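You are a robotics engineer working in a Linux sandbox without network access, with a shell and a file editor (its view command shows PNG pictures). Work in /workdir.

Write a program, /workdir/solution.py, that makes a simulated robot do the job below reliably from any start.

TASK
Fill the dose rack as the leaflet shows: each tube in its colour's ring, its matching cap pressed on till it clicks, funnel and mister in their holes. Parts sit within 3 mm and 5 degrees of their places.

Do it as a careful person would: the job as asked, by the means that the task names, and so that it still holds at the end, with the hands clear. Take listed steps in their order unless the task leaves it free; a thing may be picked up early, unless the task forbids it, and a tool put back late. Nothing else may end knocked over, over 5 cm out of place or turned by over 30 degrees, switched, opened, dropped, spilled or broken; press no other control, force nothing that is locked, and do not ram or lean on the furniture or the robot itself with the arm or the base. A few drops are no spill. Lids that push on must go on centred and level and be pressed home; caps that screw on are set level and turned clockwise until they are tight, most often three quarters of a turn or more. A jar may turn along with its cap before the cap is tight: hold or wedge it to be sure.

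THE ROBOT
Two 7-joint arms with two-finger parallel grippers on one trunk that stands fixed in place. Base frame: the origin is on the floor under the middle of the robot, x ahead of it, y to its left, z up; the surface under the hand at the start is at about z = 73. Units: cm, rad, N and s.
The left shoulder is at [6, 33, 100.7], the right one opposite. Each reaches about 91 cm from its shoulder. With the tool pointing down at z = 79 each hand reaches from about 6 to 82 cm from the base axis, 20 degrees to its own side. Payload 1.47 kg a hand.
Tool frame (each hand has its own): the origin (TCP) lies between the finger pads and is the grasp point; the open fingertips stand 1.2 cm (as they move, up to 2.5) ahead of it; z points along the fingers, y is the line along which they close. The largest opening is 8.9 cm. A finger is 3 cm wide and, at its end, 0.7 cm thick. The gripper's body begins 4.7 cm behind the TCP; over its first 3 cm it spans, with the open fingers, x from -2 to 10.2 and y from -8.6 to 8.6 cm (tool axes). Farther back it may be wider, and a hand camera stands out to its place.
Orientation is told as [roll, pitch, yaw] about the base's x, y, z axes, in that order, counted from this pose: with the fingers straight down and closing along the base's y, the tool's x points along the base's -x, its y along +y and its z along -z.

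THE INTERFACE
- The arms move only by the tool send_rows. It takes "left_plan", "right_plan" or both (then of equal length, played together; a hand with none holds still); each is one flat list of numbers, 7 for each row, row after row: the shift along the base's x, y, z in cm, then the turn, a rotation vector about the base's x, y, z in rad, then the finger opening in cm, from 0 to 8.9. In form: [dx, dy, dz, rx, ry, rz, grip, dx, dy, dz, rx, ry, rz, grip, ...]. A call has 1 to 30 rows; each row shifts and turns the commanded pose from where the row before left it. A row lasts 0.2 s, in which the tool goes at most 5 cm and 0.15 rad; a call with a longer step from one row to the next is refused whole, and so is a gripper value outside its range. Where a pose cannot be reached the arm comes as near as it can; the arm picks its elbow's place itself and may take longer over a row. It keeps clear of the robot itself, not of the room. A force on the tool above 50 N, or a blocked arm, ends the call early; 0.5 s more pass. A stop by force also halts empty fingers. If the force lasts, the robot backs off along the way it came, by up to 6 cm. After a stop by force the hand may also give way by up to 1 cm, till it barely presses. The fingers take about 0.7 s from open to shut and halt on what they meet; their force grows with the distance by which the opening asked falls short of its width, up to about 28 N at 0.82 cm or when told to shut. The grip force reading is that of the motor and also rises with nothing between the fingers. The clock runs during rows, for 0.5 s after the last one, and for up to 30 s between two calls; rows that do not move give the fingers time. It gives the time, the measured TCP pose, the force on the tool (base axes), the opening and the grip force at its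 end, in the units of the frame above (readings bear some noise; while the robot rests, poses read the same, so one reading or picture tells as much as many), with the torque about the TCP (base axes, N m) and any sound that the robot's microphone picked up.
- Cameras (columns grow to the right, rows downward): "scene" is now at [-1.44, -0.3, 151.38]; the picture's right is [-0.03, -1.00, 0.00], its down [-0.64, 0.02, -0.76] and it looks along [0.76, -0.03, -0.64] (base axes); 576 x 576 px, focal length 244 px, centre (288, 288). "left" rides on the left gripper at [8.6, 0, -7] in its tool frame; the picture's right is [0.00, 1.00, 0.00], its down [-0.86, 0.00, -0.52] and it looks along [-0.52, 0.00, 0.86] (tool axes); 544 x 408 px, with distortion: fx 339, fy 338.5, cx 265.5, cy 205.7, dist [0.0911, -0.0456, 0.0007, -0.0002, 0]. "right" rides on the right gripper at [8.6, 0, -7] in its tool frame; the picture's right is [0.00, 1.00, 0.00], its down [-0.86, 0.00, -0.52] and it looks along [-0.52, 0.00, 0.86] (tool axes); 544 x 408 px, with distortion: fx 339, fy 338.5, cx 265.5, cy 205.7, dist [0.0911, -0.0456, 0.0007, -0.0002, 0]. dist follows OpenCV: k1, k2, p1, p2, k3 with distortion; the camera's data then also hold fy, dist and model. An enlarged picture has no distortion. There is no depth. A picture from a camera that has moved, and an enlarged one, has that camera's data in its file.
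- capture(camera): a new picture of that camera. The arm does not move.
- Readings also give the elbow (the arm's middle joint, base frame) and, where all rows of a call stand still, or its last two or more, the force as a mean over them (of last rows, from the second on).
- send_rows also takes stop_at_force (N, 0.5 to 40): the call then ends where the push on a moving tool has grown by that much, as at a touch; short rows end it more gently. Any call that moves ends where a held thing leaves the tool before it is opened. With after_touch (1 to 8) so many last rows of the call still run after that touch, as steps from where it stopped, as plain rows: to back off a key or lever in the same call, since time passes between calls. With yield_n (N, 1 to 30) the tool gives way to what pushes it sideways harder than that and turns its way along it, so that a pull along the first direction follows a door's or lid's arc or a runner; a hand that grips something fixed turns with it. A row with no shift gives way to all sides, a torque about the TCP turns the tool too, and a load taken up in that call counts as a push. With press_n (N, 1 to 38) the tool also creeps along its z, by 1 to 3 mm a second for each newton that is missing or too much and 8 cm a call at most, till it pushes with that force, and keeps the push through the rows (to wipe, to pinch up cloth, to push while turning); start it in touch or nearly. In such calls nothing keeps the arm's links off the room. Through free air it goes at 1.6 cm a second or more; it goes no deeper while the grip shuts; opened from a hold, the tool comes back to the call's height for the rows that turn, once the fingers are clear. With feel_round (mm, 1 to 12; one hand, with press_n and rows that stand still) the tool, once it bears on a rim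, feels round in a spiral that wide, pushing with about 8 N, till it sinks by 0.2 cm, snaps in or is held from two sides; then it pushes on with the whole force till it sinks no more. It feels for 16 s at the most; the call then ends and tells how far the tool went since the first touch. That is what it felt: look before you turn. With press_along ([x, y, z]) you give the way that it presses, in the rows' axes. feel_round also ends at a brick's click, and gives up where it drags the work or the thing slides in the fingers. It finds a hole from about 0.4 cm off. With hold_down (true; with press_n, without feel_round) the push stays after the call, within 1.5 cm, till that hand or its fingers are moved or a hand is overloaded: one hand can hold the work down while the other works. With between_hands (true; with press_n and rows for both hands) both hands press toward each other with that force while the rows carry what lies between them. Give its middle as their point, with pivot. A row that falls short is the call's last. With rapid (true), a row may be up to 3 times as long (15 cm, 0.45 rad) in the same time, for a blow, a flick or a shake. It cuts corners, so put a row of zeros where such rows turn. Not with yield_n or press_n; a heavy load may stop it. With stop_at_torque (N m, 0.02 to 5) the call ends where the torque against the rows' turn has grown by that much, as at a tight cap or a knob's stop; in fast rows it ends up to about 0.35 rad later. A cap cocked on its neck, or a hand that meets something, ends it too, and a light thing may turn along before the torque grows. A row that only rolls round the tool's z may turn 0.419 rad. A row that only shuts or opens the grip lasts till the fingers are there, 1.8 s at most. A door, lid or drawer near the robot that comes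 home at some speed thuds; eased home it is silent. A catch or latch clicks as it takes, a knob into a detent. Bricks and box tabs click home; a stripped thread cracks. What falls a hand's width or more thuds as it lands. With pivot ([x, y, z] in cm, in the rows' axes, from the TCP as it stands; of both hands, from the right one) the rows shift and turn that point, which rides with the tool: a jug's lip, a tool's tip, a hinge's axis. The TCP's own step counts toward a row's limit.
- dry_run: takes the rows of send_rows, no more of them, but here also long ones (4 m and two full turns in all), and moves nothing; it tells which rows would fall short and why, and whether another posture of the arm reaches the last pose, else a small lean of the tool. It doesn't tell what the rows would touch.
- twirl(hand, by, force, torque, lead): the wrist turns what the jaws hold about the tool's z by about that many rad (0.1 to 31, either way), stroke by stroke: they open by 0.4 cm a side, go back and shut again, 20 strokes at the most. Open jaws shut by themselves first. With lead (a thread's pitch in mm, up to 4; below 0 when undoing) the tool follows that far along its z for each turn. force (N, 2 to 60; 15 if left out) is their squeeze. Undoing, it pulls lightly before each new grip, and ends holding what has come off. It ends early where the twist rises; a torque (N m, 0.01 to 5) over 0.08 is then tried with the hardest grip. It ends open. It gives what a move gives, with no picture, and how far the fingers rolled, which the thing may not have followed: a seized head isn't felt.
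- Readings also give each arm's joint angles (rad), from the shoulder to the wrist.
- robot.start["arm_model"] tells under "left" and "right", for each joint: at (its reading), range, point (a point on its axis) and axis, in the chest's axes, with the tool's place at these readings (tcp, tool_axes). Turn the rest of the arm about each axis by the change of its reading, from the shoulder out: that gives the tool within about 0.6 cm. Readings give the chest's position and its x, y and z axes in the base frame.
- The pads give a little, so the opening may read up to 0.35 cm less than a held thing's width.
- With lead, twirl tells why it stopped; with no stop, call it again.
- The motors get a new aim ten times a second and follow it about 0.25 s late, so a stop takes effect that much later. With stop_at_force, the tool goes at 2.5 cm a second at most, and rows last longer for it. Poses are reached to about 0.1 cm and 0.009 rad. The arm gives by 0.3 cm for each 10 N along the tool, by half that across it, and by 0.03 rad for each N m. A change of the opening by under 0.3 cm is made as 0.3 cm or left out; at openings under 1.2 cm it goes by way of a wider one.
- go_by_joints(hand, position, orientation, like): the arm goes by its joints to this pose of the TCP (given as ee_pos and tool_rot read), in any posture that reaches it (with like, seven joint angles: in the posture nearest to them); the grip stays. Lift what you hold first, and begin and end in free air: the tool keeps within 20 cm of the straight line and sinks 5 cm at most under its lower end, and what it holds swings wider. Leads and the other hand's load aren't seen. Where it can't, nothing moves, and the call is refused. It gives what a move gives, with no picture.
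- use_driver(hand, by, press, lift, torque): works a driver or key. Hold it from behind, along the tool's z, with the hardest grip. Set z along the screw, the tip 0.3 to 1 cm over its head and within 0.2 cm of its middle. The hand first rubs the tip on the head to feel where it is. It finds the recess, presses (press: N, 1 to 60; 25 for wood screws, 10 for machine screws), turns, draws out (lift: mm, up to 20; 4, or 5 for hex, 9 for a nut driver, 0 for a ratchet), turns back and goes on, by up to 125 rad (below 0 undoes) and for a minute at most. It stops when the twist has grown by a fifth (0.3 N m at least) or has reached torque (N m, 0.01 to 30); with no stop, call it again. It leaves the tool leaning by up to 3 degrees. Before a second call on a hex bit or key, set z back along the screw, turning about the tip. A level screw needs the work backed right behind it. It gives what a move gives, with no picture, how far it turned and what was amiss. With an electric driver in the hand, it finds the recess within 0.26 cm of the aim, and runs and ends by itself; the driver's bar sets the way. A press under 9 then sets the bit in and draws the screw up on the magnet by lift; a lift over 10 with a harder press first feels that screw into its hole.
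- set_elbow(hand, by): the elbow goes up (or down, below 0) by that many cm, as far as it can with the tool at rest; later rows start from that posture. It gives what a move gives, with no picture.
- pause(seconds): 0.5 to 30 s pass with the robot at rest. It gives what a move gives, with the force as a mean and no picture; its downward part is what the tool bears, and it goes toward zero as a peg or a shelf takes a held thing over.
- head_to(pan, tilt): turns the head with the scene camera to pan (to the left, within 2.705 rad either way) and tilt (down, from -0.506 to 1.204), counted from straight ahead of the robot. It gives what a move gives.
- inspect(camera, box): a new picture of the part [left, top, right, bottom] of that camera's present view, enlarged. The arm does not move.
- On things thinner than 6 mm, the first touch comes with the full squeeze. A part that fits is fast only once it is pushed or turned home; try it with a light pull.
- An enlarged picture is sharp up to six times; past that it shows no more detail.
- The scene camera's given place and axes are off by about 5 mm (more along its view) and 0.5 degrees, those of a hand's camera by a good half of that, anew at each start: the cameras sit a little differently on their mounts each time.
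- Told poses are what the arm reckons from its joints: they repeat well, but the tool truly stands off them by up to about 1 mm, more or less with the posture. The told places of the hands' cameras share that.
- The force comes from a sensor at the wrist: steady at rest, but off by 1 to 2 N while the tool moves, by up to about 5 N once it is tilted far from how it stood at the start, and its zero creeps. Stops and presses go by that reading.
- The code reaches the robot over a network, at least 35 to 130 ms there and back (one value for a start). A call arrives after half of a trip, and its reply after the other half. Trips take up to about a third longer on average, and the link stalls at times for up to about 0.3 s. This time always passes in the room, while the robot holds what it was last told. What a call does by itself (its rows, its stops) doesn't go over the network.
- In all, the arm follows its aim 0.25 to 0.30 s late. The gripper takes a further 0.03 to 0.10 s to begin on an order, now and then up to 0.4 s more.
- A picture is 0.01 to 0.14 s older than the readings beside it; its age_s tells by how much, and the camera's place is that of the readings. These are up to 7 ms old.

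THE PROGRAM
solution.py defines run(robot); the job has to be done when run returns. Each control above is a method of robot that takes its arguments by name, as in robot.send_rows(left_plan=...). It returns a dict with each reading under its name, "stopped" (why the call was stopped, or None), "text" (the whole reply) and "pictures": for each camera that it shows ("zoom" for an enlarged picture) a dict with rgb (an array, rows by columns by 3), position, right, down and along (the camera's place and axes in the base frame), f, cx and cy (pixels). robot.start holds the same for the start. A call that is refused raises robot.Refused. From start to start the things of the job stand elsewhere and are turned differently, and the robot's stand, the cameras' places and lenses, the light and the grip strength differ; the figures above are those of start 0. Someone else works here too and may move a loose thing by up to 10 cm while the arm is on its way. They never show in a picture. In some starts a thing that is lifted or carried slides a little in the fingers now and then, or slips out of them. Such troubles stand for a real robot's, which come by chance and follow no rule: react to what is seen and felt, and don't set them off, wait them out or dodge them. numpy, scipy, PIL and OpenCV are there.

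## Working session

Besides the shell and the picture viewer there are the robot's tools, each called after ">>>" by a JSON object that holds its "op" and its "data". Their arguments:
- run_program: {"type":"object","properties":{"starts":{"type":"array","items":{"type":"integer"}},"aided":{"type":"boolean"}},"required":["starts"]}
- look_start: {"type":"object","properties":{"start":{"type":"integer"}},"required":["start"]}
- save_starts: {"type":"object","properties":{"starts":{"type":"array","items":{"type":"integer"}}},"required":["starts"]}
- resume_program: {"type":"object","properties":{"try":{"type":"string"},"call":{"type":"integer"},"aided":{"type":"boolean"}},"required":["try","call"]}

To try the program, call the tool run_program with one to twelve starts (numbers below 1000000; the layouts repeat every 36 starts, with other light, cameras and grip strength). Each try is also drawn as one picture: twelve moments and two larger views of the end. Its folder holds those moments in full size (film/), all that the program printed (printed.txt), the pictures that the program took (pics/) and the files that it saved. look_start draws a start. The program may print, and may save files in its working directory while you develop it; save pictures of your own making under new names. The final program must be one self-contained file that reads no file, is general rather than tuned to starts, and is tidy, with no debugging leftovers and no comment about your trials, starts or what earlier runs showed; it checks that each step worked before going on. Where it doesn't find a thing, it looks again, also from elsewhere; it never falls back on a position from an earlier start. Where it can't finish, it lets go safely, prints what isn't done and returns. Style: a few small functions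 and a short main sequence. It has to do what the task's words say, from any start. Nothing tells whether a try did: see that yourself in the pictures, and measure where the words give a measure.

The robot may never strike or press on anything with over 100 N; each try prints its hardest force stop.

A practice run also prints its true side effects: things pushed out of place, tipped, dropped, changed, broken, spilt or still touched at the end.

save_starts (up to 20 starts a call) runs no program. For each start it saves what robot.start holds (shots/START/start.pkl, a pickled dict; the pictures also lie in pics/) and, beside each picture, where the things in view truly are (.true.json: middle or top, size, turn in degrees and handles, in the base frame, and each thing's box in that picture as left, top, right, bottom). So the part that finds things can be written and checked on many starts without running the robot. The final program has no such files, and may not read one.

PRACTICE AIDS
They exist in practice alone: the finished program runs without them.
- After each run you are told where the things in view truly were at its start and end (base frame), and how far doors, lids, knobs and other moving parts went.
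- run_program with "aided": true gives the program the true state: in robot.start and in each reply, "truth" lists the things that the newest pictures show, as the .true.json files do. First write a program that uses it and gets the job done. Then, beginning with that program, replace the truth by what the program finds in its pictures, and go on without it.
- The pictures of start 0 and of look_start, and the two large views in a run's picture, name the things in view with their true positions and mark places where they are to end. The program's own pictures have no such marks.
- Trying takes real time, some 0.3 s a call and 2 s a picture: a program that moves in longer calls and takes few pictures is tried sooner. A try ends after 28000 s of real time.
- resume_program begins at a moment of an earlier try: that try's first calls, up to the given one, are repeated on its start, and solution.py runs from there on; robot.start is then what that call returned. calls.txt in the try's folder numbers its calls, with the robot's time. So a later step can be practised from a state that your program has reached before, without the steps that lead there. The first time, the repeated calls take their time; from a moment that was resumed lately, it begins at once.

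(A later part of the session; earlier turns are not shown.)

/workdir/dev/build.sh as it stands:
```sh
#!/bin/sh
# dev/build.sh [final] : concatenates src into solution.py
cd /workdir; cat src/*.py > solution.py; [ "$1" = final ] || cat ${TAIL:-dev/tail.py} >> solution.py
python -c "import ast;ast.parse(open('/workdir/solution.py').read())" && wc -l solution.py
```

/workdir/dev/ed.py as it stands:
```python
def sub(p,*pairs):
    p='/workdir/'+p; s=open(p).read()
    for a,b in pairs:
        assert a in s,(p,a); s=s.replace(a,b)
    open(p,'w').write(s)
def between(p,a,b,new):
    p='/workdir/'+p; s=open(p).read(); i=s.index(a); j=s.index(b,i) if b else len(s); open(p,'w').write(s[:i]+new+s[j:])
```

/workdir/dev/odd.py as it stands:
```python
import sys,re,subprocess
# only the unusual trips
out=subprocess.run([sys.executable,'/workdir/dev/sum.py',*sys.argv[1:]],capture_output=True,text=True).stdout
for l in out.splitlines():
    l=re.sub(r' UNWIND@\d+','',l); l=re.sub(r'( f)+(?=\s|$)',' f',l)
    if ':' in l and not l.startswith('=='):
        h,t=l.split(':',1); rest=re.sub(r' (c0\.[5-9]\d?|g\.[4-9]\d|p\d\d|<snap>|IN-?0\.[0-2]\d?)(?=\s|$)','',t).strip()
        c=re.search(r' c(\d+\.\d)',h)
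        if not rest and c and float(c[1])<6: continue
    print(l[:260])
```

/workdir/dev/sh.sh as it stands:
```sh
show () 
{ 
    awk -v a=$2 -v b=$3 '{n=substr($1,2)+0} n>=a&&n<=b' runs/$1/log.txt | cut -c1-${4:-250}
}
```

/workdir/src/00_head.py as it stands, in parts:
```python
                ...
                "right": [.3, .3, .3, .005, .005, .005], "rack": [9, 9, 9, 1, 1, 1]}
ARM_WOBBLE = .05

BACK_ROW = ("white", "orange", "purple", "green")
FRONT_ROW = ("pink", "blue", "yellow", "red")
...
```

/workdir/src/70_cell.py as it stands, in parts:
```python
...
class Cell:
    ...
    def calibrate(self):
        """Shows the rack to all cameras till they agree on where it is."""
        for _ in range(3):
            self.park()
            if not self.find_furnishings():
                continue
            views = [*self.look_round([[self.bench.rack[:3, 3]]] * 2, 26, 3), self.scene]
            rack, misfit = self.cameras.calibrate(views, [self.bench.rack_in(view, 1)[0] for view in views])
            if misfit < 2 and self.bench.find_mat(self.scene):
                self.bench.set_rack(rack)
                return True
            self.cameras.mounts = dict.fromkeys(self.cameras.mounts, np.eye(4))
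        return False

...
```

```bash
cd /workdir; cat > /tmp/e.py <<'E'
exec(open('/workdir/dev/ed.py').read())
sub('src/70_cell.py',("if misfit < 2 and","if misfit < MOST_MISFIT and"))
sub('src/00_head.py',("ARM_WOBBLE = .05\n","ARM_WOBBLE = .05\nMOST_MISFIT = 6    # pixels; beyond that the rack has moved between pictures\n"))
E
python /tmp/e.py; dev/build.sh; cp solution.py mine/ok_026.py
```

```text
1732 solution.py
```

>>> {"op": "run_program", "data": {"starts": [1002,1007,1008,1009,1010,1011,1012,1013,1014,1015,1016,1017]}}

```text
start 1002: the program ran to its end; ended at 682 s after 376 calls; force stops 0; side effects: none; picture: runs/026_start1002/film.png
truly, at the start (base frame, cm): walnut dose rack middle [56.5, 2.5, 75.7], turned -90.0 degrees; red dose tube middle [69.2, -13.5, 78.2], turned 72.0 degrees; yellow dose tube middle [70.4, 26.3, 78.2], turned 83.0 degrees; blue dose tube middle [59.8, -23.5, 78.2], turned 17.0 degrees; pink dose tube middle [71.0, 13.4, 78.2], turned 50.0 degrees; green dose tube middle [64.6, 51.0, 74.8], turned 3.0 degrees; purple dose tube middle [67.1, -25.2, 78.2], turned 151.0 degrees; orange dose tube middle [74.8, -20.0, 78.2], turned -89.0 degrees; white dose tube middle [71.6, 43.8, 78.2], turned -48.0 degrees; bean funnel middle [59.6, -38.3, 76.8], turned -41.0 degrees; bean mister middle [67.8, 32.4, 77.8], turned 7.0 degrees; red tube cap middle [47.8, 36.9, 75.0], turned 4.0 degrees; yellow tube cap middle [53.0, -18.5, 75.0], turned 52.0 degrees; blue tube cap middle [40.1, 34.2, 74.0], turned 89.0 degrees; pink tube cap middle [41.4, -31.7, 74.0], turned 113.0 degrees; green tube cap middle [41.0, -18.8, 74.0], turned -147.0 degrees
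truly, at the end (base frame, cm): walnut dose rack middle [56.5, 2.5, 75.7], turned -90.0 degrees; red dose tube middle [53.6, 14.1, 79.5], turned -174.0 degrees; yellow dose tube middle [53.6, 8.4, 79.5], turned 11.0 degrees; blue dose tube middle [53.6, 2.7, 79.5], turned 47.0 degrees; pink dose tube middle [53.6, -3.1, 79.5], turned 136.0 degrees; green dose tube middle [59.6, 14.1, 79.5], turned 128.0 degrees; purple dose tube middle [59.6, 8.5, 79.5], turned -116.0 degrees; orange dose tube middle [59.6, 2.6, 79.5], turned -27.0 degrees; white dose tube middle [59.6, -2.9, 79.5], turned -133.0 degrees; bean funnel middle [59.4, -9.1, 78.1], turned -143.0 degrees; bean mister middle [53.3, -9.1, 79.1], turned -129.0 degrees; red tube cap middle [53.6, 14.1, 84.0], turned 56.0 degrees; yellow tube cap middle [53.6, 8.4, 84.0], turned 113.0 degrees; blue tube cap middle [53.6, 2.7, 84.0], turned 76.0 degrees; pink tube cap middle [53.6, -3.1, 84.0], turned -144.0 degrees; green tube cap middle [59.6, 14.1, 84.0], turned -93.0 degrees
The rack is filled.

start 1007: the program ran to its end; ended at 730 s after 395 calls; force stops 0; side effects: none; picture: runs/026_start1007/film.png
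truly, at the start (base frame, cm): walnut dose rack middle [54.1, -11.7, 75.3], turned -8.0 degrees; red dose tube middle [65.0, -41.5, 78.2], turned -90.0 degrees; yellow dose tube middle [59.7, 6.7, 78.2], turned -141.0 degrees; blue dose tube middle [72.5, -41.5, 78.2], turned -90.0 degrees; pink dose tube middle [74.4, 1.1, 78.2], turned -33.0 degrees; green dose tube middle [63.2, 15.0, 78.2], turned -101.0 degrees; purple dose tube middle [68.0, -32.7, 78.2], turned 68.0 degrees; orange dose tube middle [67.3, -24.1, 78.2], turned -6.0 degrees; white dose tube middle [68.5, 26.1, 78.2], turned -39.0 degrees; bean funnel middle [74.0, -52.9, 76.8], turned -26.0 degrees; bean mister middle [61.9, 32.2, 76.8], turned -62.0 degrees; red tube cap middle [43.7, 6.2, 74.5], turned -118.0 degrees; yellow tube cap middle [45.8, -33.1, 75.0], turned -136.0 degrees; blue tube cap middle [41.9, 16.1, 74.0], turned -167.0 degrees; pink tube cap middle [56.9, -33.9, 75.0], turned -20.0 degrees; green tube cap middle [50.5, -44.9, 75.0], turned 165.0 degrees
truly, at the end (base frame, cm): walnut dose rack middle [54.1, -11.6, 75.3], turned -8.0 degrees; red dose tube middle [42.1, -13.0, 78.7], turned 179.0 degrees; yellow dose tube middle [47.8, -13.8, 78.9], turned -115.0 degrees; blue dose tube middle [53.3, -14.6, 79.1], turned -49.0 degrees; pink dose tube middle [59.0, -15.3, 79.2], turned 22.0 degrees; green dose tube middle [43.0, -7.1, 78.7], turned -129.0 degrees; purple dose tube middle [48.6, -7.9, 78.9], turned 122.0 degrees; orange dose tube middle [54.3, -8.6, 79.1], turned 49.0 degrees; white dose tube middle [59.8, -9.4, 79.3], turned 141.0 degrees; bean funnel middle [66.0, -10.5, 78.1], turned 126.0 degrees; bean mister middle [65.1, -16.5, 79.0], turned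 -159.0 degrees; red tube cap middle [42.0, -13.0, 83.2], turned -90.0 degrees; yellow tube cap middle [47.6, -13.8, 83.4], turned -172.0 degrees; blue tube cap middle [53.1, -14.6, 83.6], turned -157.0 degrees; pink tube cap middle [58.9, -15.3, 83.8], turned 66.0 degrees; green tube cap middle [42.8, -7.1, 83.2], turned -127.0 degrees
The rack is filled.

start 1008: the program ran to its end; ended at 826 s after 449 calls; force stops 0; side effects: none; picture: runs/026_start1008/film.png
truly, at the start (base frame, cm): walnut dose rack middle [61.5, -7.5, 75.7], turned -90.0 degrees; red dose tube middle [75.4, -21.3, 78.2], turned -72.0 degrees; yellow dose tube middle [79.8, 4.7, 78.2], turned 69.0 degrees; blue dose tube middle [71.2, -29.6, 78.2], turned -8.0 degrees; pink dose tube middle [73.1, -9.5, 78.2], turned 144.0 degrees; green dose tube middle [70.5, 37.7, 77.2], turned 19.0 degrees; purple dose tube middle [80.8, -30.4, 78.2], turned 17.0 degrees; orange dose tube middle [63.2, -29.4, 78.2], turned 104.0 degrees; white dose tube middle [67.9, 17.5, 78.2], turned 9.0 degrees; bean funnel middle [63.1, -44.7, 76.8], turned -113.0 degrees; bean mister middle [77.2, 22.3, 77.8], turned -73.0 degrees; red tube cap middle [50.5, 6.8, 75.0], turned -96.0 degrees; yellow tube cap middle [54.2, -29.0, 75.0], turned -90.0 degrees; blue tube cap middle [48.4, 21.9, 74.1], turned 37.0 degrees; pink tube cap middle [61.7, -36.5, 75.0], turned -90.0 degrees; green tube cap middle [47.4, -39.1, 74.0], turned 97.0 degrees
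truly, at the end (base frame, cm): walnut dose rack middle [61.5, -7.5, 75.7], turned -90.0 degrees; red dose tube middle [58.6, 4.2, 79.5], turned -28.0 degrees; yellow dose tube middle [58.6, -1.5, 79.5], turned 56.0 degrees; blue dose tube middle [58.7, -7.2, 79.5], turned -139.0 degrees; pink dose tube middle [58.6, -12.9, 79.5], turned 98.0 degrees; green dose tube middle [64.6, 4.1, 79.5], turned 60.0 degrees; purple dose tube middle [64.6, -1.7, 79.5], turned 161.0 degrees; white dose tube middle [64.6, -12.9, 79.5], turned -39.0 degrees; bean funnel middle [64.3, -19.1, 78.1], turned 143.0 degrees; bean mister middle [58.2, -19.1, 79.1], turned -154.0 degrees; red tube cap middle [58.6, 4.2, 84.0], turned 69.0 degrees; yellow tube cap middle [58.6, -1.5, 84.0], turned -112.0 degrees; blue tube cap middle [58.7, -7.2, 84.0], turned 156.0 degrees; pink tube cap middle [58.6, -12.9, 84.0], turned -97.0 degrees; green tube cap middle [64.6, 4.1, 84.0], turned 6.0 degrees; purple tube cap middle [64.6, -1.7, 84.0], turned -139.0 degrees
The rack is filled.

start 1009: the program ran to its end; ended at 768 s after 410 calls; force stops 0; side effects: none; picture: runs/026_start1009/film.png
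truly, at the start (base frame, cm): walnut dose rack middle [54.8, -6.8, 75.3], turned 174.0 degrees; red dose tube middle [76.3, -11.4, 78.2], turned -72.0 degrees; yellow dose tube middle [73.4, 13.7, 78.2], turned 32.0 degrees; blue dose tube middle [77.5, -26.5, 78.2], turned -90.0 degrees; pink dose tube middle [66.1, 24.0, 78.2], turned 18.0 degrees; green dose tube middle [74.0, 37.2, 78.2], turned 173.0 degrees; purple dose tube middle [75.2, -17.1, 78.2], turned 77.0 degrees; orange dose tube middle [66.0, -20.7, 78.2], turned -96.0 degrees; white dose tube middle [69.9, 42.5, 78.2], turned -11.0 degrees; bean funnel middle [78.2, -34.7, 76.8], turned 145.0 degrees; bean mister middle [85.8, 36.7, 74.1], turned -92.0 degrees; red tube cap middle [56.8, 43.9, 75.0], turned -11.0 degrees; yellow tube cap middle [58.8, -35.3, 75.0], turned -1.0 degrees; blue tube cap middle [45.3, 26.2, 74.0], turned 78.0 degrees; pink tube cap middle [50.7, -32.7, 75.0], turned 127.0 degrees; green tube cap middle [60.0, -21.0, 75.0], turned 76.0 degrees
truly, at the end (base frame, cm): walnut dose rack middle [54.9, -6.8, 75.3], turned 174.0 degrees; red dose tube middle [66.6, -5.0, 79.4], turned -45.0 degrees; yellow dose tube middle [60.9, -4.4, 79.2], turned -87.0 degrees; blue dose tube middle [55.3, -3.7, 79.0], turned -144.0 degrees; pink dose tube middle [49.6, -3.2, 78.8], turned 6.0 degrees; green dose tube middle [66.0, -10.9, 79.4], turned 102.0 degrees; purple dose tube middle [60.3, -10.4, 79.2], turned -1.0 degrees; orange dose tube middle [54.6, -9.8, 79.0], turned 138.0 degrees; white dose tube middle [49.0, -9.2, 78.8], turned -92.0 degrees; bean funnel middle [43.0, -8.4, 77.3], turned 104.0 degrees; bean mister middle [43.6, -2.4, 78.2], turned 85.0 degrees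; red tube cap middle [66.4, -5.0, 83.9], turned 25.0 degrees; yellow tube cap middle [60.7, -4.4, 83.7], turned 58.0 degrees; blue tube cap middle [55.1, -3.7, 83.5], turned 153.0 degrees; pink tube cap middle [49.5, -3.1, 83.3], turned -44.0 degrees; green tube cap middle [65.8, -10.8, 83.9], turned -124.0 degrees
The rack is filled.

start 1010: the program ran to its end; ended at 817 s after 429 calls; force stops 0; side effects: none; picture: runs/026_start1010/film.png
truly, at the start (base frame, cm): walnut dose rack middle [51.5, -22.5, 75.3], turned 0.0 degrees; red dose tube middle [61.7, -35.1, 78.2], turned 20.0 degrees; yellow dose tube middle [70.2, 5.8, 78.2], turned 87.0 degrees; blue dose tube middle [72.5, -41.5, 78.2], turned -90.0 degrees; pink dose tube middle [61.0, -5.6, 78.2], turned 33.0 degrees; green dose tube middle [65.9, 25.4, 78.2], turned 14.0 degrees; purple dose tube middle [70.9, -29.0, 78.2], turned 83.0 degrees; orange dose tube middle [72.9, -23.5, 78.2], turned -95.0 degrees; white dose tube middle [75.5, 21.7, 78.2], turned -179.0 degrees; bean funnel middle [52.4, -57.1, 75.1], turned -60.0 degrees; bean mister middle [73.6, 15.0, 77.8], turned 127.0 degrees; red tube cap middle [46.3, 8.5, 75.0], turned 17.0 degrees; yellow tube cap middle [40.2, -39.8, 74.0], turned -156.0 degrees; blue tube cap middle [39.9, 12.7, 74.0], turned -116.0 degrees; pink tube cap middle [45.8, -46.8, 75.0], turned 59.0 degrees; green tube cap middle [55.5, -32.9, 75.0], turned -172.0 degrees
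truly, at the end (base frame, cm): walnut dose rack middle [51.5, -22.5, 75.3], turned 0.0 degrees; red dose tube middle [39.9, -25.7, 78.6], turned 23.0 degrees; yellow dose tube middle [45.5, -25.6, 78.8], turned 66.0 degrees; blue dose tube middle [51.2, -25.5, 79.0], turned 116.0 degrees; pink dose tube middle [57.0, -25.5, 79.2], turned 168.0 degrees; green dose tube middle [39.8, -19.6, 78.6], turned -3.0 degrees; purple dose tube middle [45.6, -19.7, 78.8], turned -19.0 degrees; orange dose tube middle [51.1, -19.5, 79.0], turned 18.0 degrees; white dose tube middle [56.9, -19.5, 79.2], turned 144.0 degrees; bean funnel middle [63.1, -19.6, 78.1], turned -62.0 degrees; bean mister middle [63.1, -25.7, 79.0], turned -177.0 degrees; red tube cap middle [39.7, -25.7, 83.1], turned 136.0 degrees; yellow tube cap middle [45.4, -25.6, 83.3], turned 167.0 degrees; blue tube cap middle [51.1, -25.5, 83.5], turned -98.0 degrees; pink tube cap middle [56.8, -25.5, 83.7], turned 119.0 degrees; green tube cap middle [39.7, -19.6, 83.1], turned 36.0 degrees
The rack is filled.

start 1011: the program ran to its end; ended at 774 s after 419 calls; force stops 0; side effects: none; picture: runs/026_start1011/film.png
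truly, at the start (base frame, cm): walnut dose rack middle [56.5, -2.5, 75.7], turned -90.0 degrees; red dose tube middle [62.9, -30.2, 78.2], turned 102.0 degrees; yellow dose tube middle [73.9, -0.9, 78.2], turned 179.0 degrees; blue dose tube middle [61.4, -22.8, 78.2], turned -159.0 degrees; pink dose tube middle [72.6, 4.3, 78.2], turned -83.0 degrees; green dose tube middle [66.4, 39.2, 78.2], turned 173.0 degrees; purple dose tube middle [75.2, -21.8, 78.2], turned -178.0 degrees; orange dose tube middle [71.4, -15.1, 78.2], turned 106.0 degrees; white dose tube middle [69.6, 26.5, 78.2], turned 150.0 degrees; bean funnel middle [70.9, -39.3, 76.8], turned 162.0 degrees; bean mister middle [61.5, 43.9, 76.8], turned 109.0 degrees; red tube cap middle [47.1, 36.2, 75.0], turned 1.0 degrees; yellow tube cap middle [50.4, -39.3, 75.0], turned 153.0 degrees; blue tube cap middle [55.8, 34.8, 75.0], turned -8.0 degrees; pink tube cap middle [48.7, -30.4, 75.0], turned -128.0 degrees; green tube cap middle [41.5, -37.8, 74.0], turned 146.0 degrees
truly, at the end (base frame, cm): walnut dose rack middle [56.5, -2.5, 75.7], turned -90.0 degrees; red dose tube middle [53.6, 9.1, 79.5], turned 143.0 degrees; yellow dose tube middle [53.6, 3.4, 79.5], turned 61.0 degrees; blue dose tube middle [53.6, -2.4, 79.5], turned -156.0 degrees; pink dose tube middle [53.5, -7.9, 79.5], turned -50.0 degrees; green dose tube middle [59.6, 9.2, 79.5], turned 13.0 degrees; purple dose tube middle [59.6, 3.5, 79.5], turned -74.0 degrees; orange dose tube middle [59.6, -2.2, 79.5], turned 66.0 degrees; white dose tube middle [59.6, -7.9, 79.5], turned -52.0 degrees; bean funnel middle [59.3, -14.2, 78.1], turned 21.0 degrees; bean mister middle [53.2, -14.2, 79.1], turned -41.0 degrees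; red tube cap middle [53.6, 9.1, 84.0], turned -52.0 degrees; yellow tube cap middle [53.6, 3.4, 84.0], turned -130.0 degrees; blue tube cap middle [53.6, -2.4, 84.0], turned -150.0 degrees; pink tube cap middle [53.5, -7.9, 84.0], turned -36.0 degrees; green tube cap middle [59.6, 9.2, 84.0], turned 77.0 degrees
The rack is filled.

start 1012: the program ran to its end; ended at 818 s after 438 calls; force stops 0; side effects: none; picture: runs/026_start1012/film.png
truly, at the start (base frame, cm): walnut dose rack middle [59.7, -14.7, 75.4], turned -163.0 degrees; red dose tube middle [67.6, -38.8, 78.2], turned 0.0 degrees; yellow dose tube middle [76.4, 2.4, 78.2], turned 81.0 degrees; blue dose tube middle [80.4, -39.5, 78.2], turned -114.0 degrees; pink dose tube middle [75.9, 10.1, 78.2], turned -175.0 degrees; green dose tube middle [65.4, 13.3, 78.2], turned -124.0 degrees; purple dose tube middle [74.8, -30.8, 78.2], turned -121.0 degrees; orange dose tube middle [62.1, -35.7, 78.2], turned -55.0 degrees; white dose tube middle [69.1, 32.7, 77.2], turned 170.0 degrees; bean funnel middle [69.6, -50.9, 76.8], turned -177.0 degrees; bean mister middle [75.8, 33.8, 74.1], turned -179.0 degrees; red tube cap middle [61.8, 1.8, 75.0], turned -74.0 degrees; yellow tube cap middle [55.9, -47.6, 75.0], turned 34.0 degrees; blue tube cap middle [45.0, 19.6, 74.0], turned 4.0 degrees; pink tube cap middle [61.7, -41.5, 75.0], turned -90.0 degrees; green tube cap middle [47.7, -43.0, 74.0], turned -23.0 degrees
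truly, at the end (base frame, cm): walnut dose rack middle [59.7, -14.7, 75.4], turned -163.0 degrees; red dose tube middle [69.8, -8.5, 79.5], turned 35.0 degrees; yellow dose tube middle [64.4, -10.2, 79.3], turned 46.0 degrees; blue dose tube middle [58.9, -11.8, 79.1], turned 168.0 degrees; pink dose tube middle [53.5, -13.4, 78.9], turned 92.0 degrees; green dose tube middle [71.6, -14.3, 79.5], turned -156.0 degrees; purple dose tube middle [66.2, -15.9, 79.3], turned -163.0 degrees; orange dose tube middle [60.6, -17.5, 79.2], turned -15.0 degrees; white dose tube middle [55.2, -19.1, 79.0], turned 74.0 degrees; bean funnel middle [49.4, -20.8, 77.4], turned -69.0 degrees; bean mister middle [47.6, -15.0, 78.3], turned -104.0 degrees; red tube cap middle [69.7, -8.5, 84.0], turned -176.0 degrees; yellow tube cap middle [64.3, -10.2, 83.8], turned 154.0 degrees; blue tube cap middle [58.8, -11.8, 83.6], turned 17.0 degrees; pink tube cap middle [53.3, -13.4, 83.4], turned 64.0 degrees; green tube cap middle [71.4, -14.3, 84.0], turned -133.0 degrees
The rack is filled.

start 1013: the program ran to its end; ended at 826 s after 434 calls; force stops 0; side effects: none; picture: runs/026_start1013/film.png
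truly, at the start (base frame, cm): walnut dose rack middle [56.5, 2.5, 75.7], turned -90.0 degrees; red dose tube middle [71.1, -17.1, 78.2], turned 126.0 degrees; yellow dose tube middle [70.4, -2.1, 78.2], turned 170.0 degrees; blue dose tube middle [82.4, -23.1, 74.8], turned -2.0 degrees; pink dose tube middle [72.1, 11.6, 78.2], turned 141.0 degrees; green dose tube middle [65.0, 48.4, 77.2], turned -171.0 degrees; purple dose tube middle [81.6, -17.5, 74.8], turned 86.0 degrees; orange dose tube middle [72.2, -9.8, 78.2], turned -72.0 degrees; white dose tube middle [63.2, 35.0, 78.2], turned -136.0 degrees; bean funnel middle [66.0, -37.7, 76.8], turned 60.0 degrees; bean mister middle [63.6, 42.5, 77.8], turned -37.0 degrees; red tube cap middle [46.3, 36.0, 75.0], turned 158.0 degrees; yellow tube cap middle [39.9, -17.5, 74.0], turned 113.0 degrees; blue tube cap middle [52.5, 37.4, 75.0], turned -93.0 degrees; pink tube cap middle [54.3, -35.3, 75.0], turned 50.0 degrees; green tube cap middle [46.9, -18.7, 75.0], turned -84.0 degrees
truly, at the end (base frame, cm): walnut dose rack middle [56.5, 2.5, 75.7], turned -90.0 degrees; red dose tube middle [53.6, 14.1, 79.5], turned -31.0 degrees; yellow dose tube middle [53.6, 8.4, 79.5], turned -159.0 degrees; blue dose tube middle [53.5, 2.7, 79.5], turned -38.0 degrees; pink dose tube middle [53.5, -3.0, 79.5], turned 166.0 degrees; green dose tube middle [59.6, 14.0, 79.5], turned 94.0 degrees; purple dose tube middle [59.6, 8.3, 79.5], turned 157.0 degrees; orange dose tube middle [59.6, 2.8, 79.5], turned -21.0 degrees; white dose tube middle [59.6, -2.9, 79.5], turned -169.0 degrees; bean funnel middle [59.4, -9.1, 78.1], turned -72.0 degrees; bean mister middle [53.3, -9.2, 79.1], turned -161.0 degrees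; red tube cap middle [53.6, 14.1, 84.0], turned -144.0 degrees; yellow tube cap middle [53.6, 8.4, 84.0], turned 138.0 degrees; blue tube cap middle [53.5, 2.7, 84.0], turned -171.0 degrees; pink tube cap middle [53.5, -3.0, 84.0], turned 144.0 degrees; green tube cap middle [59.6, 14.0, 84.0], turned -43.0 degrees
The rack is filled.

start 1014: the program ran to its end; ended at 981 s after 494 calls; force stops 0; side effects: none; picture: runs/026_start1014/film.png
truly, at the start (base frame, cm): walnut dose rack middle [55.8, 6.8, 75.7], turned -85.0 degrees; red dose tube middle [69.7, -19.9, 78.2], turned -33.0 degrees; yellow dose tube middle [71.9, 6.6, 78.2], turned -76.0 degrees; blue dose tube middle [66.2, -26.1, 78.2], turned -138.0 degrees; pink dose tube middle [78.4, 7.4, 78.2], turned 139.0 degrees; green dose tube middle [70.6, 49.7, 74.8], turned -178.0 degrees; purple dose tube middle [77.8, -23.2, 78.2], turned -143.0 degrees; orange dose tube middle [75.2, -9.1, 78.2], turned -84.0 degrees; white dose tube middle [71.9, 34.2, 78.2], turned -17.0 degrees; bean funnel middle [74.9, -43.9, 75.1], turned -176.0 degrees; bean mister middle [77.9, 30.7, 77.8], turned 18.0 degrees; red tube cap middle [53.5, 41.5, 75.0], turned 127.0 degrees; yellow tube cap middle [47.8, -26.4, 74.0], turned 109.0 degrees; blue tube cap middle [46.8, 37.5, 74.0], turned -61.0 degrees; pink tube cap middle [57.2, -30.3, 75.0], turned 57.0 degrees; green tube cap middle [51.5, -20.1, 75.0], turned -155.0 degrees
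truly, at the end (base frame, cm): walnut dose rack middle [55.7, 6.8, 75.7], turned -85.0 degrees; red dose tube middle [51.7, 18.1, 79.5], turned -38.0 degrees; yellow dose tube middle [52.2, 12.3, 79.5], turned 3.0 degrees; blue dose tube middle [52.7, 6.6, 79.5], turned -175.0 degrees; pink dose tube middle [53.3, 1.1, 79.5], turned 152.0 degrees; green dose tube middle [57.7, 18.6, 79.5], turned 65.0 degrees; purple dose tube middle [58.3, 12.9, 79.5], turned -75.0 degrees; orange dose tube middle [58.8, 7.2, 79.5], turned -57.0 degrees; white dose tube middle [59.3, 1.5, 79.5], turned -142.0 degrees; bean funnel middle [59.7, -4.6, 78.1], turned 53.0 degrees; bean mister middle [53.6, -4.9, 79.1], turned 74.0 degrees; red tube cap middle [51.7, 18.1, 84.0], turned 19.0 degrees; yellow tube cap middle [52.2, 12.3, 84.0], turned -173.0 degrees; blue tube cap middle [52.7, 6.6, 84.0], turned 171.0 degrees; pink tube cap middle [53.3, 1.1, 84.0], turned 110.0 degrees; green tube cap middle [57.7, 18.6, 84.0], turned -20.0 degrees
The rack is filled.

start 1015: the program ran to its end; ended at 878 s after 460 calls; force stops 0; side effects: none; picture: runs/026_start1015/film.png
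truly, at the start (base frame, cm): walnut dose rack middle [56.4, 6.7, 75.4], turned -172.0 degrees; red dose tube middle [66.9, -13.4, 78.2], turned -126.0 degrees; yellow dose tube middle [74.7, 19.3, 78.2], turned -111.0 degrees; blue dose tube middle [58.0, -8.4, 78.2], turned -50.0 degrees; pink dose tube middle [65.7, 18.7, 78.2], turned 67.0 degrees; green dose tube middle [81.5, 37.5, 74.8], turned 93.0 degrees; purple dose tube middle [76.2, -18.5, 78.2], turned 28.0 degrees; orange dose tube middle [67.4, -25.2, 78.2], turned -121.0 degrees; white dose tube middle [70.5, 51.2, 74.8], turned 179.0 degrees; bean funnel middle [65.3, -38.9, 76.8], turned -118.0 degrees; bean mister middle [70.2, 29.5, 77.8], turned 126.0 degrees; red tube cap middle [49.6, 35.4, 75.0], turned -92.0 degrees; yellow tube cap middle [45.4, -20.3, 75.0], turned -31.0 degrees; blue tube cap middle [56.1, 40.8, 75.0], turned 75.0 degrees; pink tube cap middle [42.5, -28.4, 74.0], turned 98.0 degrees; green tube cap middle [49.2, -27.8, 75.0], turned 93.0 degrees
truly, at the end (base frame, cm): walnut dose rack middle [56.5, 6.7, 75.4], turned -172.0 degrees; red dose tube middle [67.5, 11.2, 79.4], turned 121.0 degrees; yellow dose tube middle [61.9, 10.5, 79.3], turned 121.0 degrees; blue dose tube middle [56.2, 9.7, 79.1], turned 93.0 degrees; pink dose tube middle [50.6, 8.9, 79.0], turned -24.0 degrees; green dose tube middle [68.3, 5.4, 79.5], turned 85.0 degrees; purple dose tube middle [62.7, 4.6, 79.3], turned 21.0 degrees; orange dose tube middle [57.0, 3.7, 79.1], turned -89.0 degrees; white dose tube middle [51.4, 3.0, 79.0], turned -74.0 degrees; bean funnel middle [45.2, 2.4, 77.5], turned 49.0 degrees; bean mister middle [44.6, 8.3, 78.4], turned 81.0 degrees; red tube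 cap middle [67.4, 11.2, 84.0], turned -159.0 degrees; yellow tube cap middle [61.8, 10.5, 83.8], turned -27.0 degrees; blue tube cap middle [56.1, 9.7, 83.6], turned 8.0 degrees; pink tube cap middle [50.4, 8.9, 83.5], turned -8.0 degrees; green tube cap middle [68.2, 5.4, 84.0], turned 41.0 degrees
The rack is filled.

start 1016: the program ran to its end; ended at 735 s after 400 calls; force stops 0; side effects: none; picture: runs/026_start1016/film.png
truly, at the start (base frame, cm): walnut dose rack middle [56.5, -12.5, 75.7], turned -90.0 degrees; red dose tube middle [65.0, -41.5, 78.2], turned -90.0 degrees; yellow dose tube middle [73.1, -11.6, 78.2], turned 66.0 degrees; blue dose tube middle [75.7, -41.0, 78.2], turned -70.0 degrees; pink dose tube middle [68.3, 3.8, 78.2], turned 82.0 degrees; green dose tube middle [71.3, 20.2, 78.2], turned -171.0 degrees; purple dose tube middle [62.9, -32.0, 78.2], turned 54.0 degrees; orange dose tube middle [70.4, -22.5, 78.2], turned -21.0 degrees; white dose tube middle [64.3, 34.8, 74.8], turned -2.0 degrees; bean funnel middle [70.7, -53.9, 76.8], turned -83.0 degrees; bean mister middle [73.0, 24.7, 77.8], turned -5.0 degrees; red tube cap middle [54.7, 14.5, 75.0], turned -35.0 degrees; yellow tube cap middle [40.8, -34.0, 74.0], turned 125.0 degrees; blue tube cap middle [41.0, 4.4, 74.0], turned 126.0 degrees; pink tube cap middle [51.6, -48.5, 75.0], turned 157.0 degrees; green tube cap middle [51.1, -36.4, 75.0], turned -13.0 degrees
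truly, at the end (base frame, cm): walnut dose rack middle [56.5, -12.5, 75.7], turned -90.0 degrees; red dose tube middle [53.6, -0.9, 79.5], turned -174.0 degrees; yellow dose tube middle [53.6, -6.6, 79.5], turned -9.0 degrees; blue dose tube middle [53.6, -12.2, 79.5], turned -119.0 degrees; pink dose tube middle [53.7, -18.0, 79.5], turned 112.0 degrees; green dose tube middle [59.6, -0.8, 79.5], turned -163.0 degrees; purple dose tube middle [59.6, -6.5, 79.5], turned -32.0 degrees; orange dose tube middle [59.6, -12.3, 79.5], turned -168.0 degrees; white dose tube middle [59.6, -18.1, 79.5], turned 4.0 degrees; bean funnel middle [59.4, -24.1, 78.1], turned 7.0 degrees; bean mister middle [53.4, -24.1, 79.1], turned -23.0 degrees; red tube cap middle [53.6, -0.9, 84.0], turned -112.0 degrees; yellow tube cap middle [53.6, -6.6, 84.0], turned 69.0 degrees; blue tube cap middle [53.6, -12.2, 84.0], turned -85.0 degrees; pink tube cap middle [53.7, -18.0, 84.0], turned 149.0 degrees; green tube cap middle [59.6, -0.8, 84.0], turned 102.0 degrees
The rack is filled.

start 1017: the program ran to its end; ended at 800 s after 449 calls; force stops 0; side effects: none; picture: runs/026_start1017/film.png
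truly, at the start (base frame, cm): walnut dose rack middle [56.5, -7.5, 75.7], turned -90.0 degrees; red dose tube middle [70.3, -34.6, 78.2], turned 43.0 degrees; yellow dose tube middle [70.8, -14.6, 78.2], turned -174.0 degrees; blue dose tube middle [66.0, -19.7, 78.2], turned -90.0 degrees; pink dose tube middle [66.7, 12.8, 78.2], turned -173.0 degrees; green dose tube middle [62.8, 39.0, 77.2], turned -27.0 degrees; purple dose tube middle [76.5, -33.7, 78.2], turned 70.0 degrees; orange dose tube middle [62.6, -26.4, 78.2], turned 103.0 degrees; white dose tube middle [67.4, 32.0, 78.2], turned -41.0 degrees; bean funnel middle [76.0, -43.0, 76.8], turned -178.0 degrees; bean mister middle [65.4, 24.2, 77.8], turned 79.0 degrees; red tube cap middle [54.7, 27.4, 75.0], turned -123.0 degrees; yellow tube cap middle [42.6, -29.1, 74.0], turned -3.0 degrees; blue tube cap middle [45.1, 17.3, 75.0], turned -92.0 degrees; pink tube cap middle [54.5, -44.2, 75.0], turned 85.0 degrees; green tube cap middle [49.2, -31.3, 75.0], turned 84.0 degrees
truly, at the end (base frame, cm): walnut dose rack middle [56.5, -7.5, 75.7], turned -90.0 degrees; red dose tube middle [53.6, 4.0, 79.5], turned 128.0 degrees; yellow dose tube middle [53.6, -1.7, 79.5], turned 68.0 degrees; blue dose tube middle [53.6, -7.3, 79.5], turned -50.0 degrees; pink dose tube middle [53.6, -13.0, 79.5], turned 153.0 degrees; green dose tube middle [59.6, 4.1, 79.5], turned -172.0 degrees; purple dose tube middle [59.6, -1.6, 79.5], turned 135.0 degrees; orange dose tube middle [59.6, -7.4, 79.5], turned -99.0 degrees; white dose tube middle [59.6, -13.1, 79.5], turned -118.0 degrees; bean funnel middle [59.4, -19.2, 78.1], turned -96.0 degrees; bean mister middle [53.3, -19.2, 79.1], turned 102.0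 degrees; red tube cap middle [53.6, 4.0, 84.0], turned 72.0 degrees; yellow tube cap middle [53.6, -1.7, 84.0], turned 63.0 degrees; blue tube cap middle [53.6, -7.3, 84.0], turned -64.0 degrees; pink tube cap middle [53.6, -13.0, 84.0], turned -166.0 degrees; green tube cap middle [59.6, 4.1, 84.0], turned -180.0 degrees
The rack is filled.
```

```bash
cd /workdir; python dev/odd.py 026 | cut -c1-230; ls runs/026_start1014/film; python - <<'E'
from PIL import Image
import glob
print(Image.open('/workdir/runs/026_start1014/film.png').size)
E
```

```text
== 026_start1002
 cal [56.45  2.48 77.6 ] tilt0.2 az56 misfit 2.16  f
340 t616 mister left c0.9 beta-0 [67.6 32.4 73.9]: c0.73 g.40 g.42/SLID0.48 IN-0.07
376 t682 ('none', []):
end 376 682 864
== 026_start1007
 cal [ 53.99 -11.72  77.  ] tilt1.8 az179 misfit 0.46  f
342 t624 mister left c4.4 beta-20 [61.9 32.2 72.9] stop [38. 12. 73.]: c0.82 g.48 setdown
378 t693 funnel right c1.0 beta10 [ 73.8 -52.7 73.9]: c0.89 g.91 g.94 feel IN-0.25
395 t730 ('none', []):
end 395 730 923
== 026_start1008
 cal [61.51 -7.45 77.55] tilt0.1 az173 misfit 0.49  f
40 t68 white tube left c1.0 beta10 [67.8 17.5 74.0]: c0.95 STOP@46(the held thing left the tool; the commanded pose is now the ) TRAVELFAIL@46 setdown f
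60 t127 white tube left c6.7 beta90 [69.2 16.2 75.8] tilt89.9 az-42 stop [32.9 -3.6 74.7] tilt90.0 az60: c0.88 g.92 setdown
76 t164 white tube left c3.9 beta-40 [32.9 -3.6 74.7] tilt90.0 az60: c0.93 g.46/SLID0.60 STRAYED@85 g.63 g.64 p10 IN0.29
199 t388 purple cap left c2.9 beta-0 [61.2 25.1 74.0]: c0.89 g.38 g.44 p16 <snap> IN-0.04
415 t758 funnel right c0.7 beta-0 [ 63.1 -44.6 74.0]: c0.82 TOUCHED@419 FETCH-FAIL GONE scene ['funnel'] f
449 t826 ('none', []):
end 449 826 1000
== 026_start1009
 cal [54.73 -6.8  77.03] tilt2.0 az172 misfit 0.68  f
206 t389 blue tube right c1.2 beta10 [ 77.3 -26.5 74.0]: c0.88 g.78 g.70/SLID0.80 IN0.09
342 t626 mister left c12.8 beta105 [82.0 36.6 74.0] tilt90.1 az-1 stop [42.8 19.7 74.0] tilt90.0 az-120: c0.74 g.73 setdown
358 t663 mister left c7.6 beta-50 [42.8 19.7 74.0] tilt90.0 az-120 stop [41. 16.5 73. ]: c0.71 g.68 setdown
374 t704 mister right c0.9 beta-0 [41.0 16.5 73. ]: c0.8 g.50 g.25 IN0.04
410 t768 ('none', []):
end 410 768 1021
== 026_start1010
 cal [ 51.45 -22.49  76.98] tilt2.0 az-180 misfit 0.74  f f(funnel 3 0.49) f(funnel 3 0.49) f
313 t611 blue cap right c2.9 beta-0 [39.9 12.7 72.9]: c0.56 FETCH-FAIL f
429 t817 ('none', []):
end 429 817 1083
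== 026_start1011
 cal [56.55 -2.45 77.55] tilt0.1 az-142 misfit 0.57  f
152 t304 purple cap right c3.5 beta10 [42.6 28.0 72.9]: c0.76 FETCH-FAIL f
340 t634 red cap left c3.4 beta-10 [47.1 36.2 74. ]: c0.93 STOP@346(the held thing left the tool; the commanded pose is now the ) TRAVELFAIL@346 setdown f
419 t774 ('none', []):
end 419 774 965
== 026_start1012
 cal [ 59.67 -14.73  77.09] tilt2.0 az179 misfit 0.85  f f(funnel 3 0.52) f(funnel 3 0.52) f
367 t667 mister left c9.8 beta-90 [76.1 30.0 74.0] tilt90.1 az91 stop [44.2 1.1 74.0] tilt90.0 az150: c0.7 g.54 setdown
383 t706 mister right c6.9 beta-50 [44.2 1.1 74.0] tilt90.0 az150 stop [41. 3. 73.]: c0.76 g.63 setdown
400 t750 mister left c1.0 beta-0 [41.0 2.9 73. ]: c0.8 g.54 g.21/SLID0.28 IN-0.06
438 t818 ('none', []):
end 438 818 1083
== 026_start1013
 cal [56.5   2.52 77.53] tilt0.1 az-82 misfit 0.73  f
93 t194 purple tube right c12.7 beta105 [ 77.4 -17.1 74.7] tilt89.9 az-4 stop [32.9 3.6 74.7] tilt90.0 az-60: c0.79 g.88 setdown
110 t234 purple tube left c5.8 beta50 [32.9 3.6 74.7] tilt90.0 az-60 stop [35. 0. 73.]: c0.78 g.90 setdown
245 t481 blue tube right c7.5 beta105 [ 78.2 -22.8 74.7] tilt90.0 az-2 stop [32.9 3.6 74.7] tilt90.0 az-60: c0.76 g.75 setdown
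434 t826 ('none', []):
end 434 826 1047
== 026_start1014
 cal [55.78  6.81 77.56] tilt0.1 az79 misfit 0.32  f f(orange cap 0.44) f f(funnel 3 0.44) f(orange cap 0.44) f f(funnel 3 0.44) f(orange cap 0.42) f f(orange cap 0.42)
85 t204 orange tube right c0.6 beta10 [75.1 -9.1 74.0]: c0.89 STOP@91(the held thing left the tool; the commanded pose is now the ) TRAVELFAIL@91 setdown f
218 t457 orange cap right c11.3 beta-130 [ 66.4 -34.5 76.0] tilt180.0 az63 stop [35.5 0.8 75.5] tilt90.0 az-120: c0.5 FETCH-FAIL
224 t466 ('none', ['orange cap']): f f(orange cap 0.41) f(orange cap 0.41)
263 t532 orange cap right c11.3 beta-130 [ 66.4 -34.5 76.0] tilt180.0 az62 stop [35.5 0.8 75.5] tilt90.0 az-120: c0.41 STOP@269(the held thing left the tool; the commanded pose is now the ) TRAVELFAIL@269 setdown f
435 t874 red cap left c2.6 beta-0 [53.5 41.5 73.9]: c0.97 g.74 g.68 p16 p27 <snap> IN-0.47
494 t981 ('none', []):
end 494 981 1269
== 026_start1015
 cal [56.3   6.68 77.88] tilt1.5 az-179 misfit 1.97  f f(blue tube 0.51) f f(yellow cap 0.54) f f(blue tube 0.51) f(yellow cap 0.54) f f(blue tube 0.55) f(yellow cap 0.55) f
67 t143 white tube left c6.0 beta-90 [71.3 47.3 74.7] tilt89.9 az89 stop [ 29.9 -14.1 74.7] tilt90.0 az60: c0.93 g.91 TOUCHED@76 setdown
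134 t295 green tube left c8.8 beta105 [76.9 36.8 75.7] tilt89.1 az3 stop [ 28.3 -12.6 74.7] tilt90.0 az30: c0.84 g.89 TOUCHED@143 setdown
150 t333 green tube left c5.6 beta-50 [ 28.3 -12.6 74.7] tilt90.0 az30 stop [ 32. -10.5 73. ]: c0.87 g.77 setdown
169 t380 green tube left c0.2 beta10 [ 32.0 -10.5 73. ]: c0.78 g.61/SLID0.67 g.65 IN0.01
423 t812 mister left c1.1 beta-0 [69.9 29.3 74.9]: c0.61 g.58 g.30 IN-0.09
460 t878 ('none', []):
end 460 878 1150
== 026_start1016
 cal [ 56.53 -12.52  77.52] tilt0.1 az100 misfit 0.37  f
39 t67 white tube left c3.2 beta-40 [64.0 30.5 74.7] tilt89.9 az87: c0.87 g.50 g.41/SLID0.48 IN0.03
91 t196 green tube left c0.1 beta-0 [71.2 20.1 73.9]: c0.7 g.59/SLID0.69 g.59/SLID0.72 IN0.02
111 t226 white cap right c6.3 beta-20 [ 44.0 -42.2 73.5] tilt22.9 az-180: c0.98 g.77 g.75 p16 p27 <snap> IN-0.08
131 t263 orange cap right c3.3 beta10 [51.9 22.8 73.9]: c0.71 FETCH-FAIL f
227 t442 blue tube right c1.0 beta10 [ 75.8 -41.0 73.9]: c0.89 g.77 g.64/SLID0.70 IN0.03
400 t735 ('none', []):
end 400 735 931
== 026_start1017
 cal [56.47 -7.52 77.5 ] tilt0.1 az13 misfit 0.73  f f(blue tube 0.37) f f(blue tube 0.34) f
140 t270 white cap right c4.4 beta-10 [ 40.3 -35.2 72.9]: c0.98 FETCH-FAIL f
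243 t448 pink tube left c0.1 beta-0 [66.6 12.7 74.0]: c0.92 STOP@249(the held thing left the tool; the commanded pose is now the ) TRAVELFAIL@249 setdown f
449 t800 ('none', []):
end 449 800 995
00_0s.png
01_30s.png
02_59s.png
03_132s.png
04_194s.png
05_240s.png
06_303s.png
07_378s.png
08_470s.png
09_658s.png
10_817s.png
11_981s.png
(1280, 1000)
```

View /workdir/runs/026_start1014/film.png

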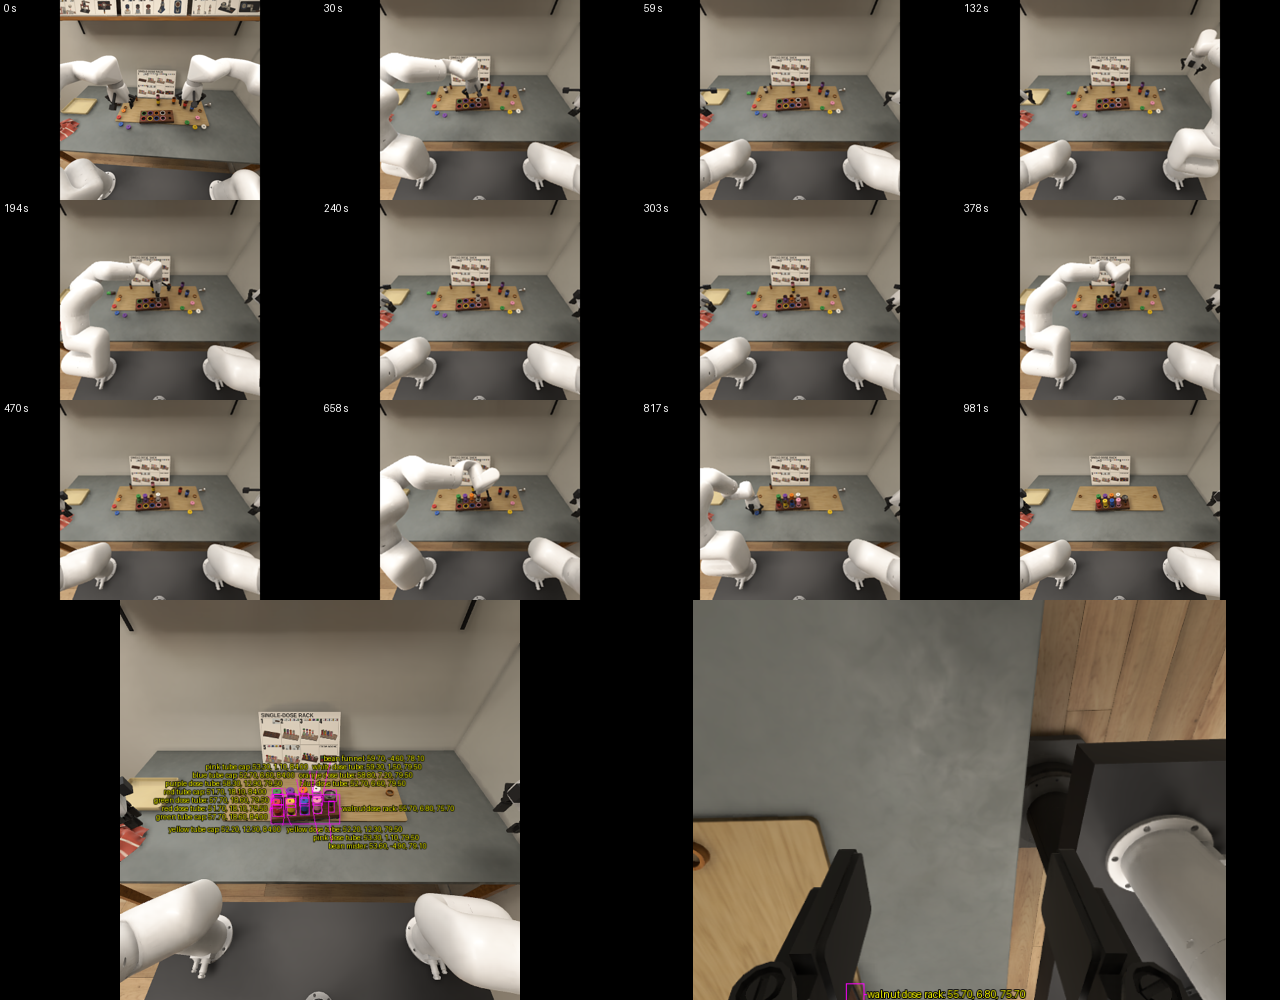

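```bash
cd /workdir; grep -n "orange cap\|] mat" runs/026_start1014/log.txt | cut -c1-200; . dev/sh.sh; show 026_start1014 263 272 220; grep -n "MAT_STUDS" src/*.py; cat src/35_parts.py
```

```text
3:[7 t12 r11] mat True [65.84  2.46 74.01] tilt0.0 az-81 rack [55.39  7.02 78.02] tilt0.2 az68
16:[29 t57 r45] mat True [65.63  2.44 73.98] tilt0.0 az158 rack [55.39  7.02 78.02] tilt0.2 az68
21:[40 t74 r102]   find orange cap 3 [ 66.36 -34.62  76.24] tilt175.9 az-159 0.44
36:[40 t74 r219]   find orange cap 3 [ 66.36 -34.62  76.24] tilt175.9 az-159 0.44
40:[67 t143 r313]   find orange cap 9 [ 66.41 -34.58  76.07] tilt180.0 az63 0.42
42:[67 t143 r396]   find orange cap 9 [ 66.41 -34.58  76.07] tilt180.0 az63 0.42
156:[218 t457 r722] TRIP orange cap right c11.3 beta-130 grip[-0.7  -0.   -0.89] from [ 66.41 -34.58  76.07] tilt180.0 az63 stop [35.51  0.88 75.52] tilt90.0 az-120
160:[224 t466 r733] TRIP ('none', ['orange cap'])
162:[235 t489 r754]   find orange cap 3 [61.42 39.69 73.98] tilt0.0 az61 0.56
163:[235 t489 r756]   find orange cap 3 [61.42 39.69 73.98] tilt0.0 az61 0.56
165:[262 t532 r805]   find orange cap 9 [ 66.42 -34.58  76.06] tilt180.0 az62 0.41
166:[262 t532 r818]   find orange cap 9 [ 66.42 -34.58  76.06] tilt180.0 az62 0.41
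167:[263 t532 r835] TRIP orange cap right c11.3 beta-130 grip[-0.7  -0.   -0.89] from [ 66.42 -34.58  76.06] tilt180.0 az62 stop [35.51  0.88 75.52] tilt90.0 az-120
176:[283 t600 r868]   find orange cap 3 [61.41 39.67 73.99] tilt0.0 az47 0.6
177:[283 t600 r871]   find orange cap 3 [61.41 39.67 73.99] tilt0.0 az47 0.6
178:[284 t600 r874] TRIP orange cap left c2.5 beta-0 grip[0.   0.   2.91] from [61.41 39.67 73.99] tilt0.0 az47 stop None
[263 t532 r835] TRIP orange cap right c11.3 beta-130 grip[-0.7  -0.   -0.89] from [ 66.42 -34.58  76.06] tilt180.0 az62 stop [35.51  0.88 75.52] tilt90.0 az-120
[265 t568 r839]   confirm True [ 66.57 -34.29  75.94] tilt171.0 az-116 0.41
[267 t574 r843]    send r {'stop_at_force': 5}  [66.21, -34.76, 77.42] F [-0.3, 0.4, 0.6] o 5.2 []
[268 t575 r844]   fetch True 3.84 [-0.54 -0.01  1.53] tilt50.0 az-180
[269 t576 r846]    send r {} STOP [66.19, -34.81, 84.38] F [-0.3, 0.5, 0.6] o 0.0 ['stopped in row 3 (right hand): the held thing left the tool; the commanded pose is now the measured one']
[269 t576 r846]   TRAVELFAIL
[270 t578 r847]   set down None
[272 t583 r850]    UNWIND right [-0.464, -0.504, -0.178, 2.354, -0.087, 1.283, -1.417]
src/20_shapes.py:165:MAT_STUDS = np.vstack([circle(r, 1.3, 24) + [.5, y, 0] for r in (1, 2) for y in (-37.5, 37.5)])
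src/60_plan.py:13:        points = np.vstack([*bench.clouds(*without), apply(bench.mat, MAT_STUDS)])
# ---------------------------------------------------------------- parts

@dataclass(eq=False)
class Part:
    name: str
    shape: Lathe
    paint: str
    mark: float             # the height of the middle of that paint
    bands: list             # where it is gripped: a radius and two heights; the last one serves when it is upturned
    tilts: tuple            # of its axis, at rest
    slot: np.ndarray        # its place in the rack's frame
    sunk: float             # how far it goes into that place
    pose: np.ndarray = None
    placed: bool = False
    trips: int = 0
    searches: int = 0
    failures: list = field(default_factory=list)    # where it lay and how the tool stood, in trips that failed

    @property
    def is_cap(self):
        return self.name.endswith("cap")

    @property
    def is_grey(self):
        """The bare table may half pass for such a part."""
        return self.paint in ("white", "metal")

    @property
    def is_upturned(self):
        return self.pose[2, 2] < -.8

    @property
    def band(self):
        return self.bands[-1 if self.is_upturned else 0]

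    @property
    def cloud(self):
        return apply(self.pose, self.shape.hull)

    @property
    def centre(self):
        return apply(self.pose, self.shape.middle)

    @property
    def unrest(self):
        """How far its true pose may be from a resting one: caps often lean on the mat's edge."""
        return [1, 1, .3, .3, .3, .3] if self.is_cap else [1, 1, .2, .06, .06, .3]

    def rests(self, tilt, headings):
        """Poses in which it rests on the plane z = 0 with its middle over the origin."""
        poses = spins(headings if 0 < tilt < 3 else 1) @ frame(rotation=turn([0, tilt, 0]))
        feet = -apply(poses, [self.shape.middle])[:, 0]
        feet[:, 2] = -apply(poses, self.shape.hull)[..., 2].min(1)
        return shifted(poses, feet)


def all_parts():
    lying, over = np.pi / 2, np.pi
    parts = []
    for colour, (x, y) in RINGS.items():
        parts += [Part(f"{colour} tube", tube_shape(colour), colour, 6.2, [(1.8, 0, 8.4)], (0, lying),
                       frame([x, y, -HOLE_DEPTH]), HOLE_DEPTH),
                  Part(f"{colour} cap", cap_shape(colour), colour, 1.5, [(1.94, .72, 2)], (0, lying, over),
                       frame([x, y, 7.7 - HOLE_DEPTH]), .7)]
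    slots = {name: frame([x, y, -HOLE_DEPTH]) for name, (x, y, _) in PLAIN_HOLES.items()}
    parts += [Part("mister", MISTER, "amber", 2.4, [(1.08, 0, 5)], (0, lying), slots["mister"], HOLE_DEPTH),
              Part("funnel", FUNNEL, "metal", 4.6, [(2.8, 4.6, 5.67), (1.35, 0, 2.55)], (0, 1.265, over),
                   slots["funnel"], HOLE_DEPTH)]
    return {part.name: part for part in parts}
```

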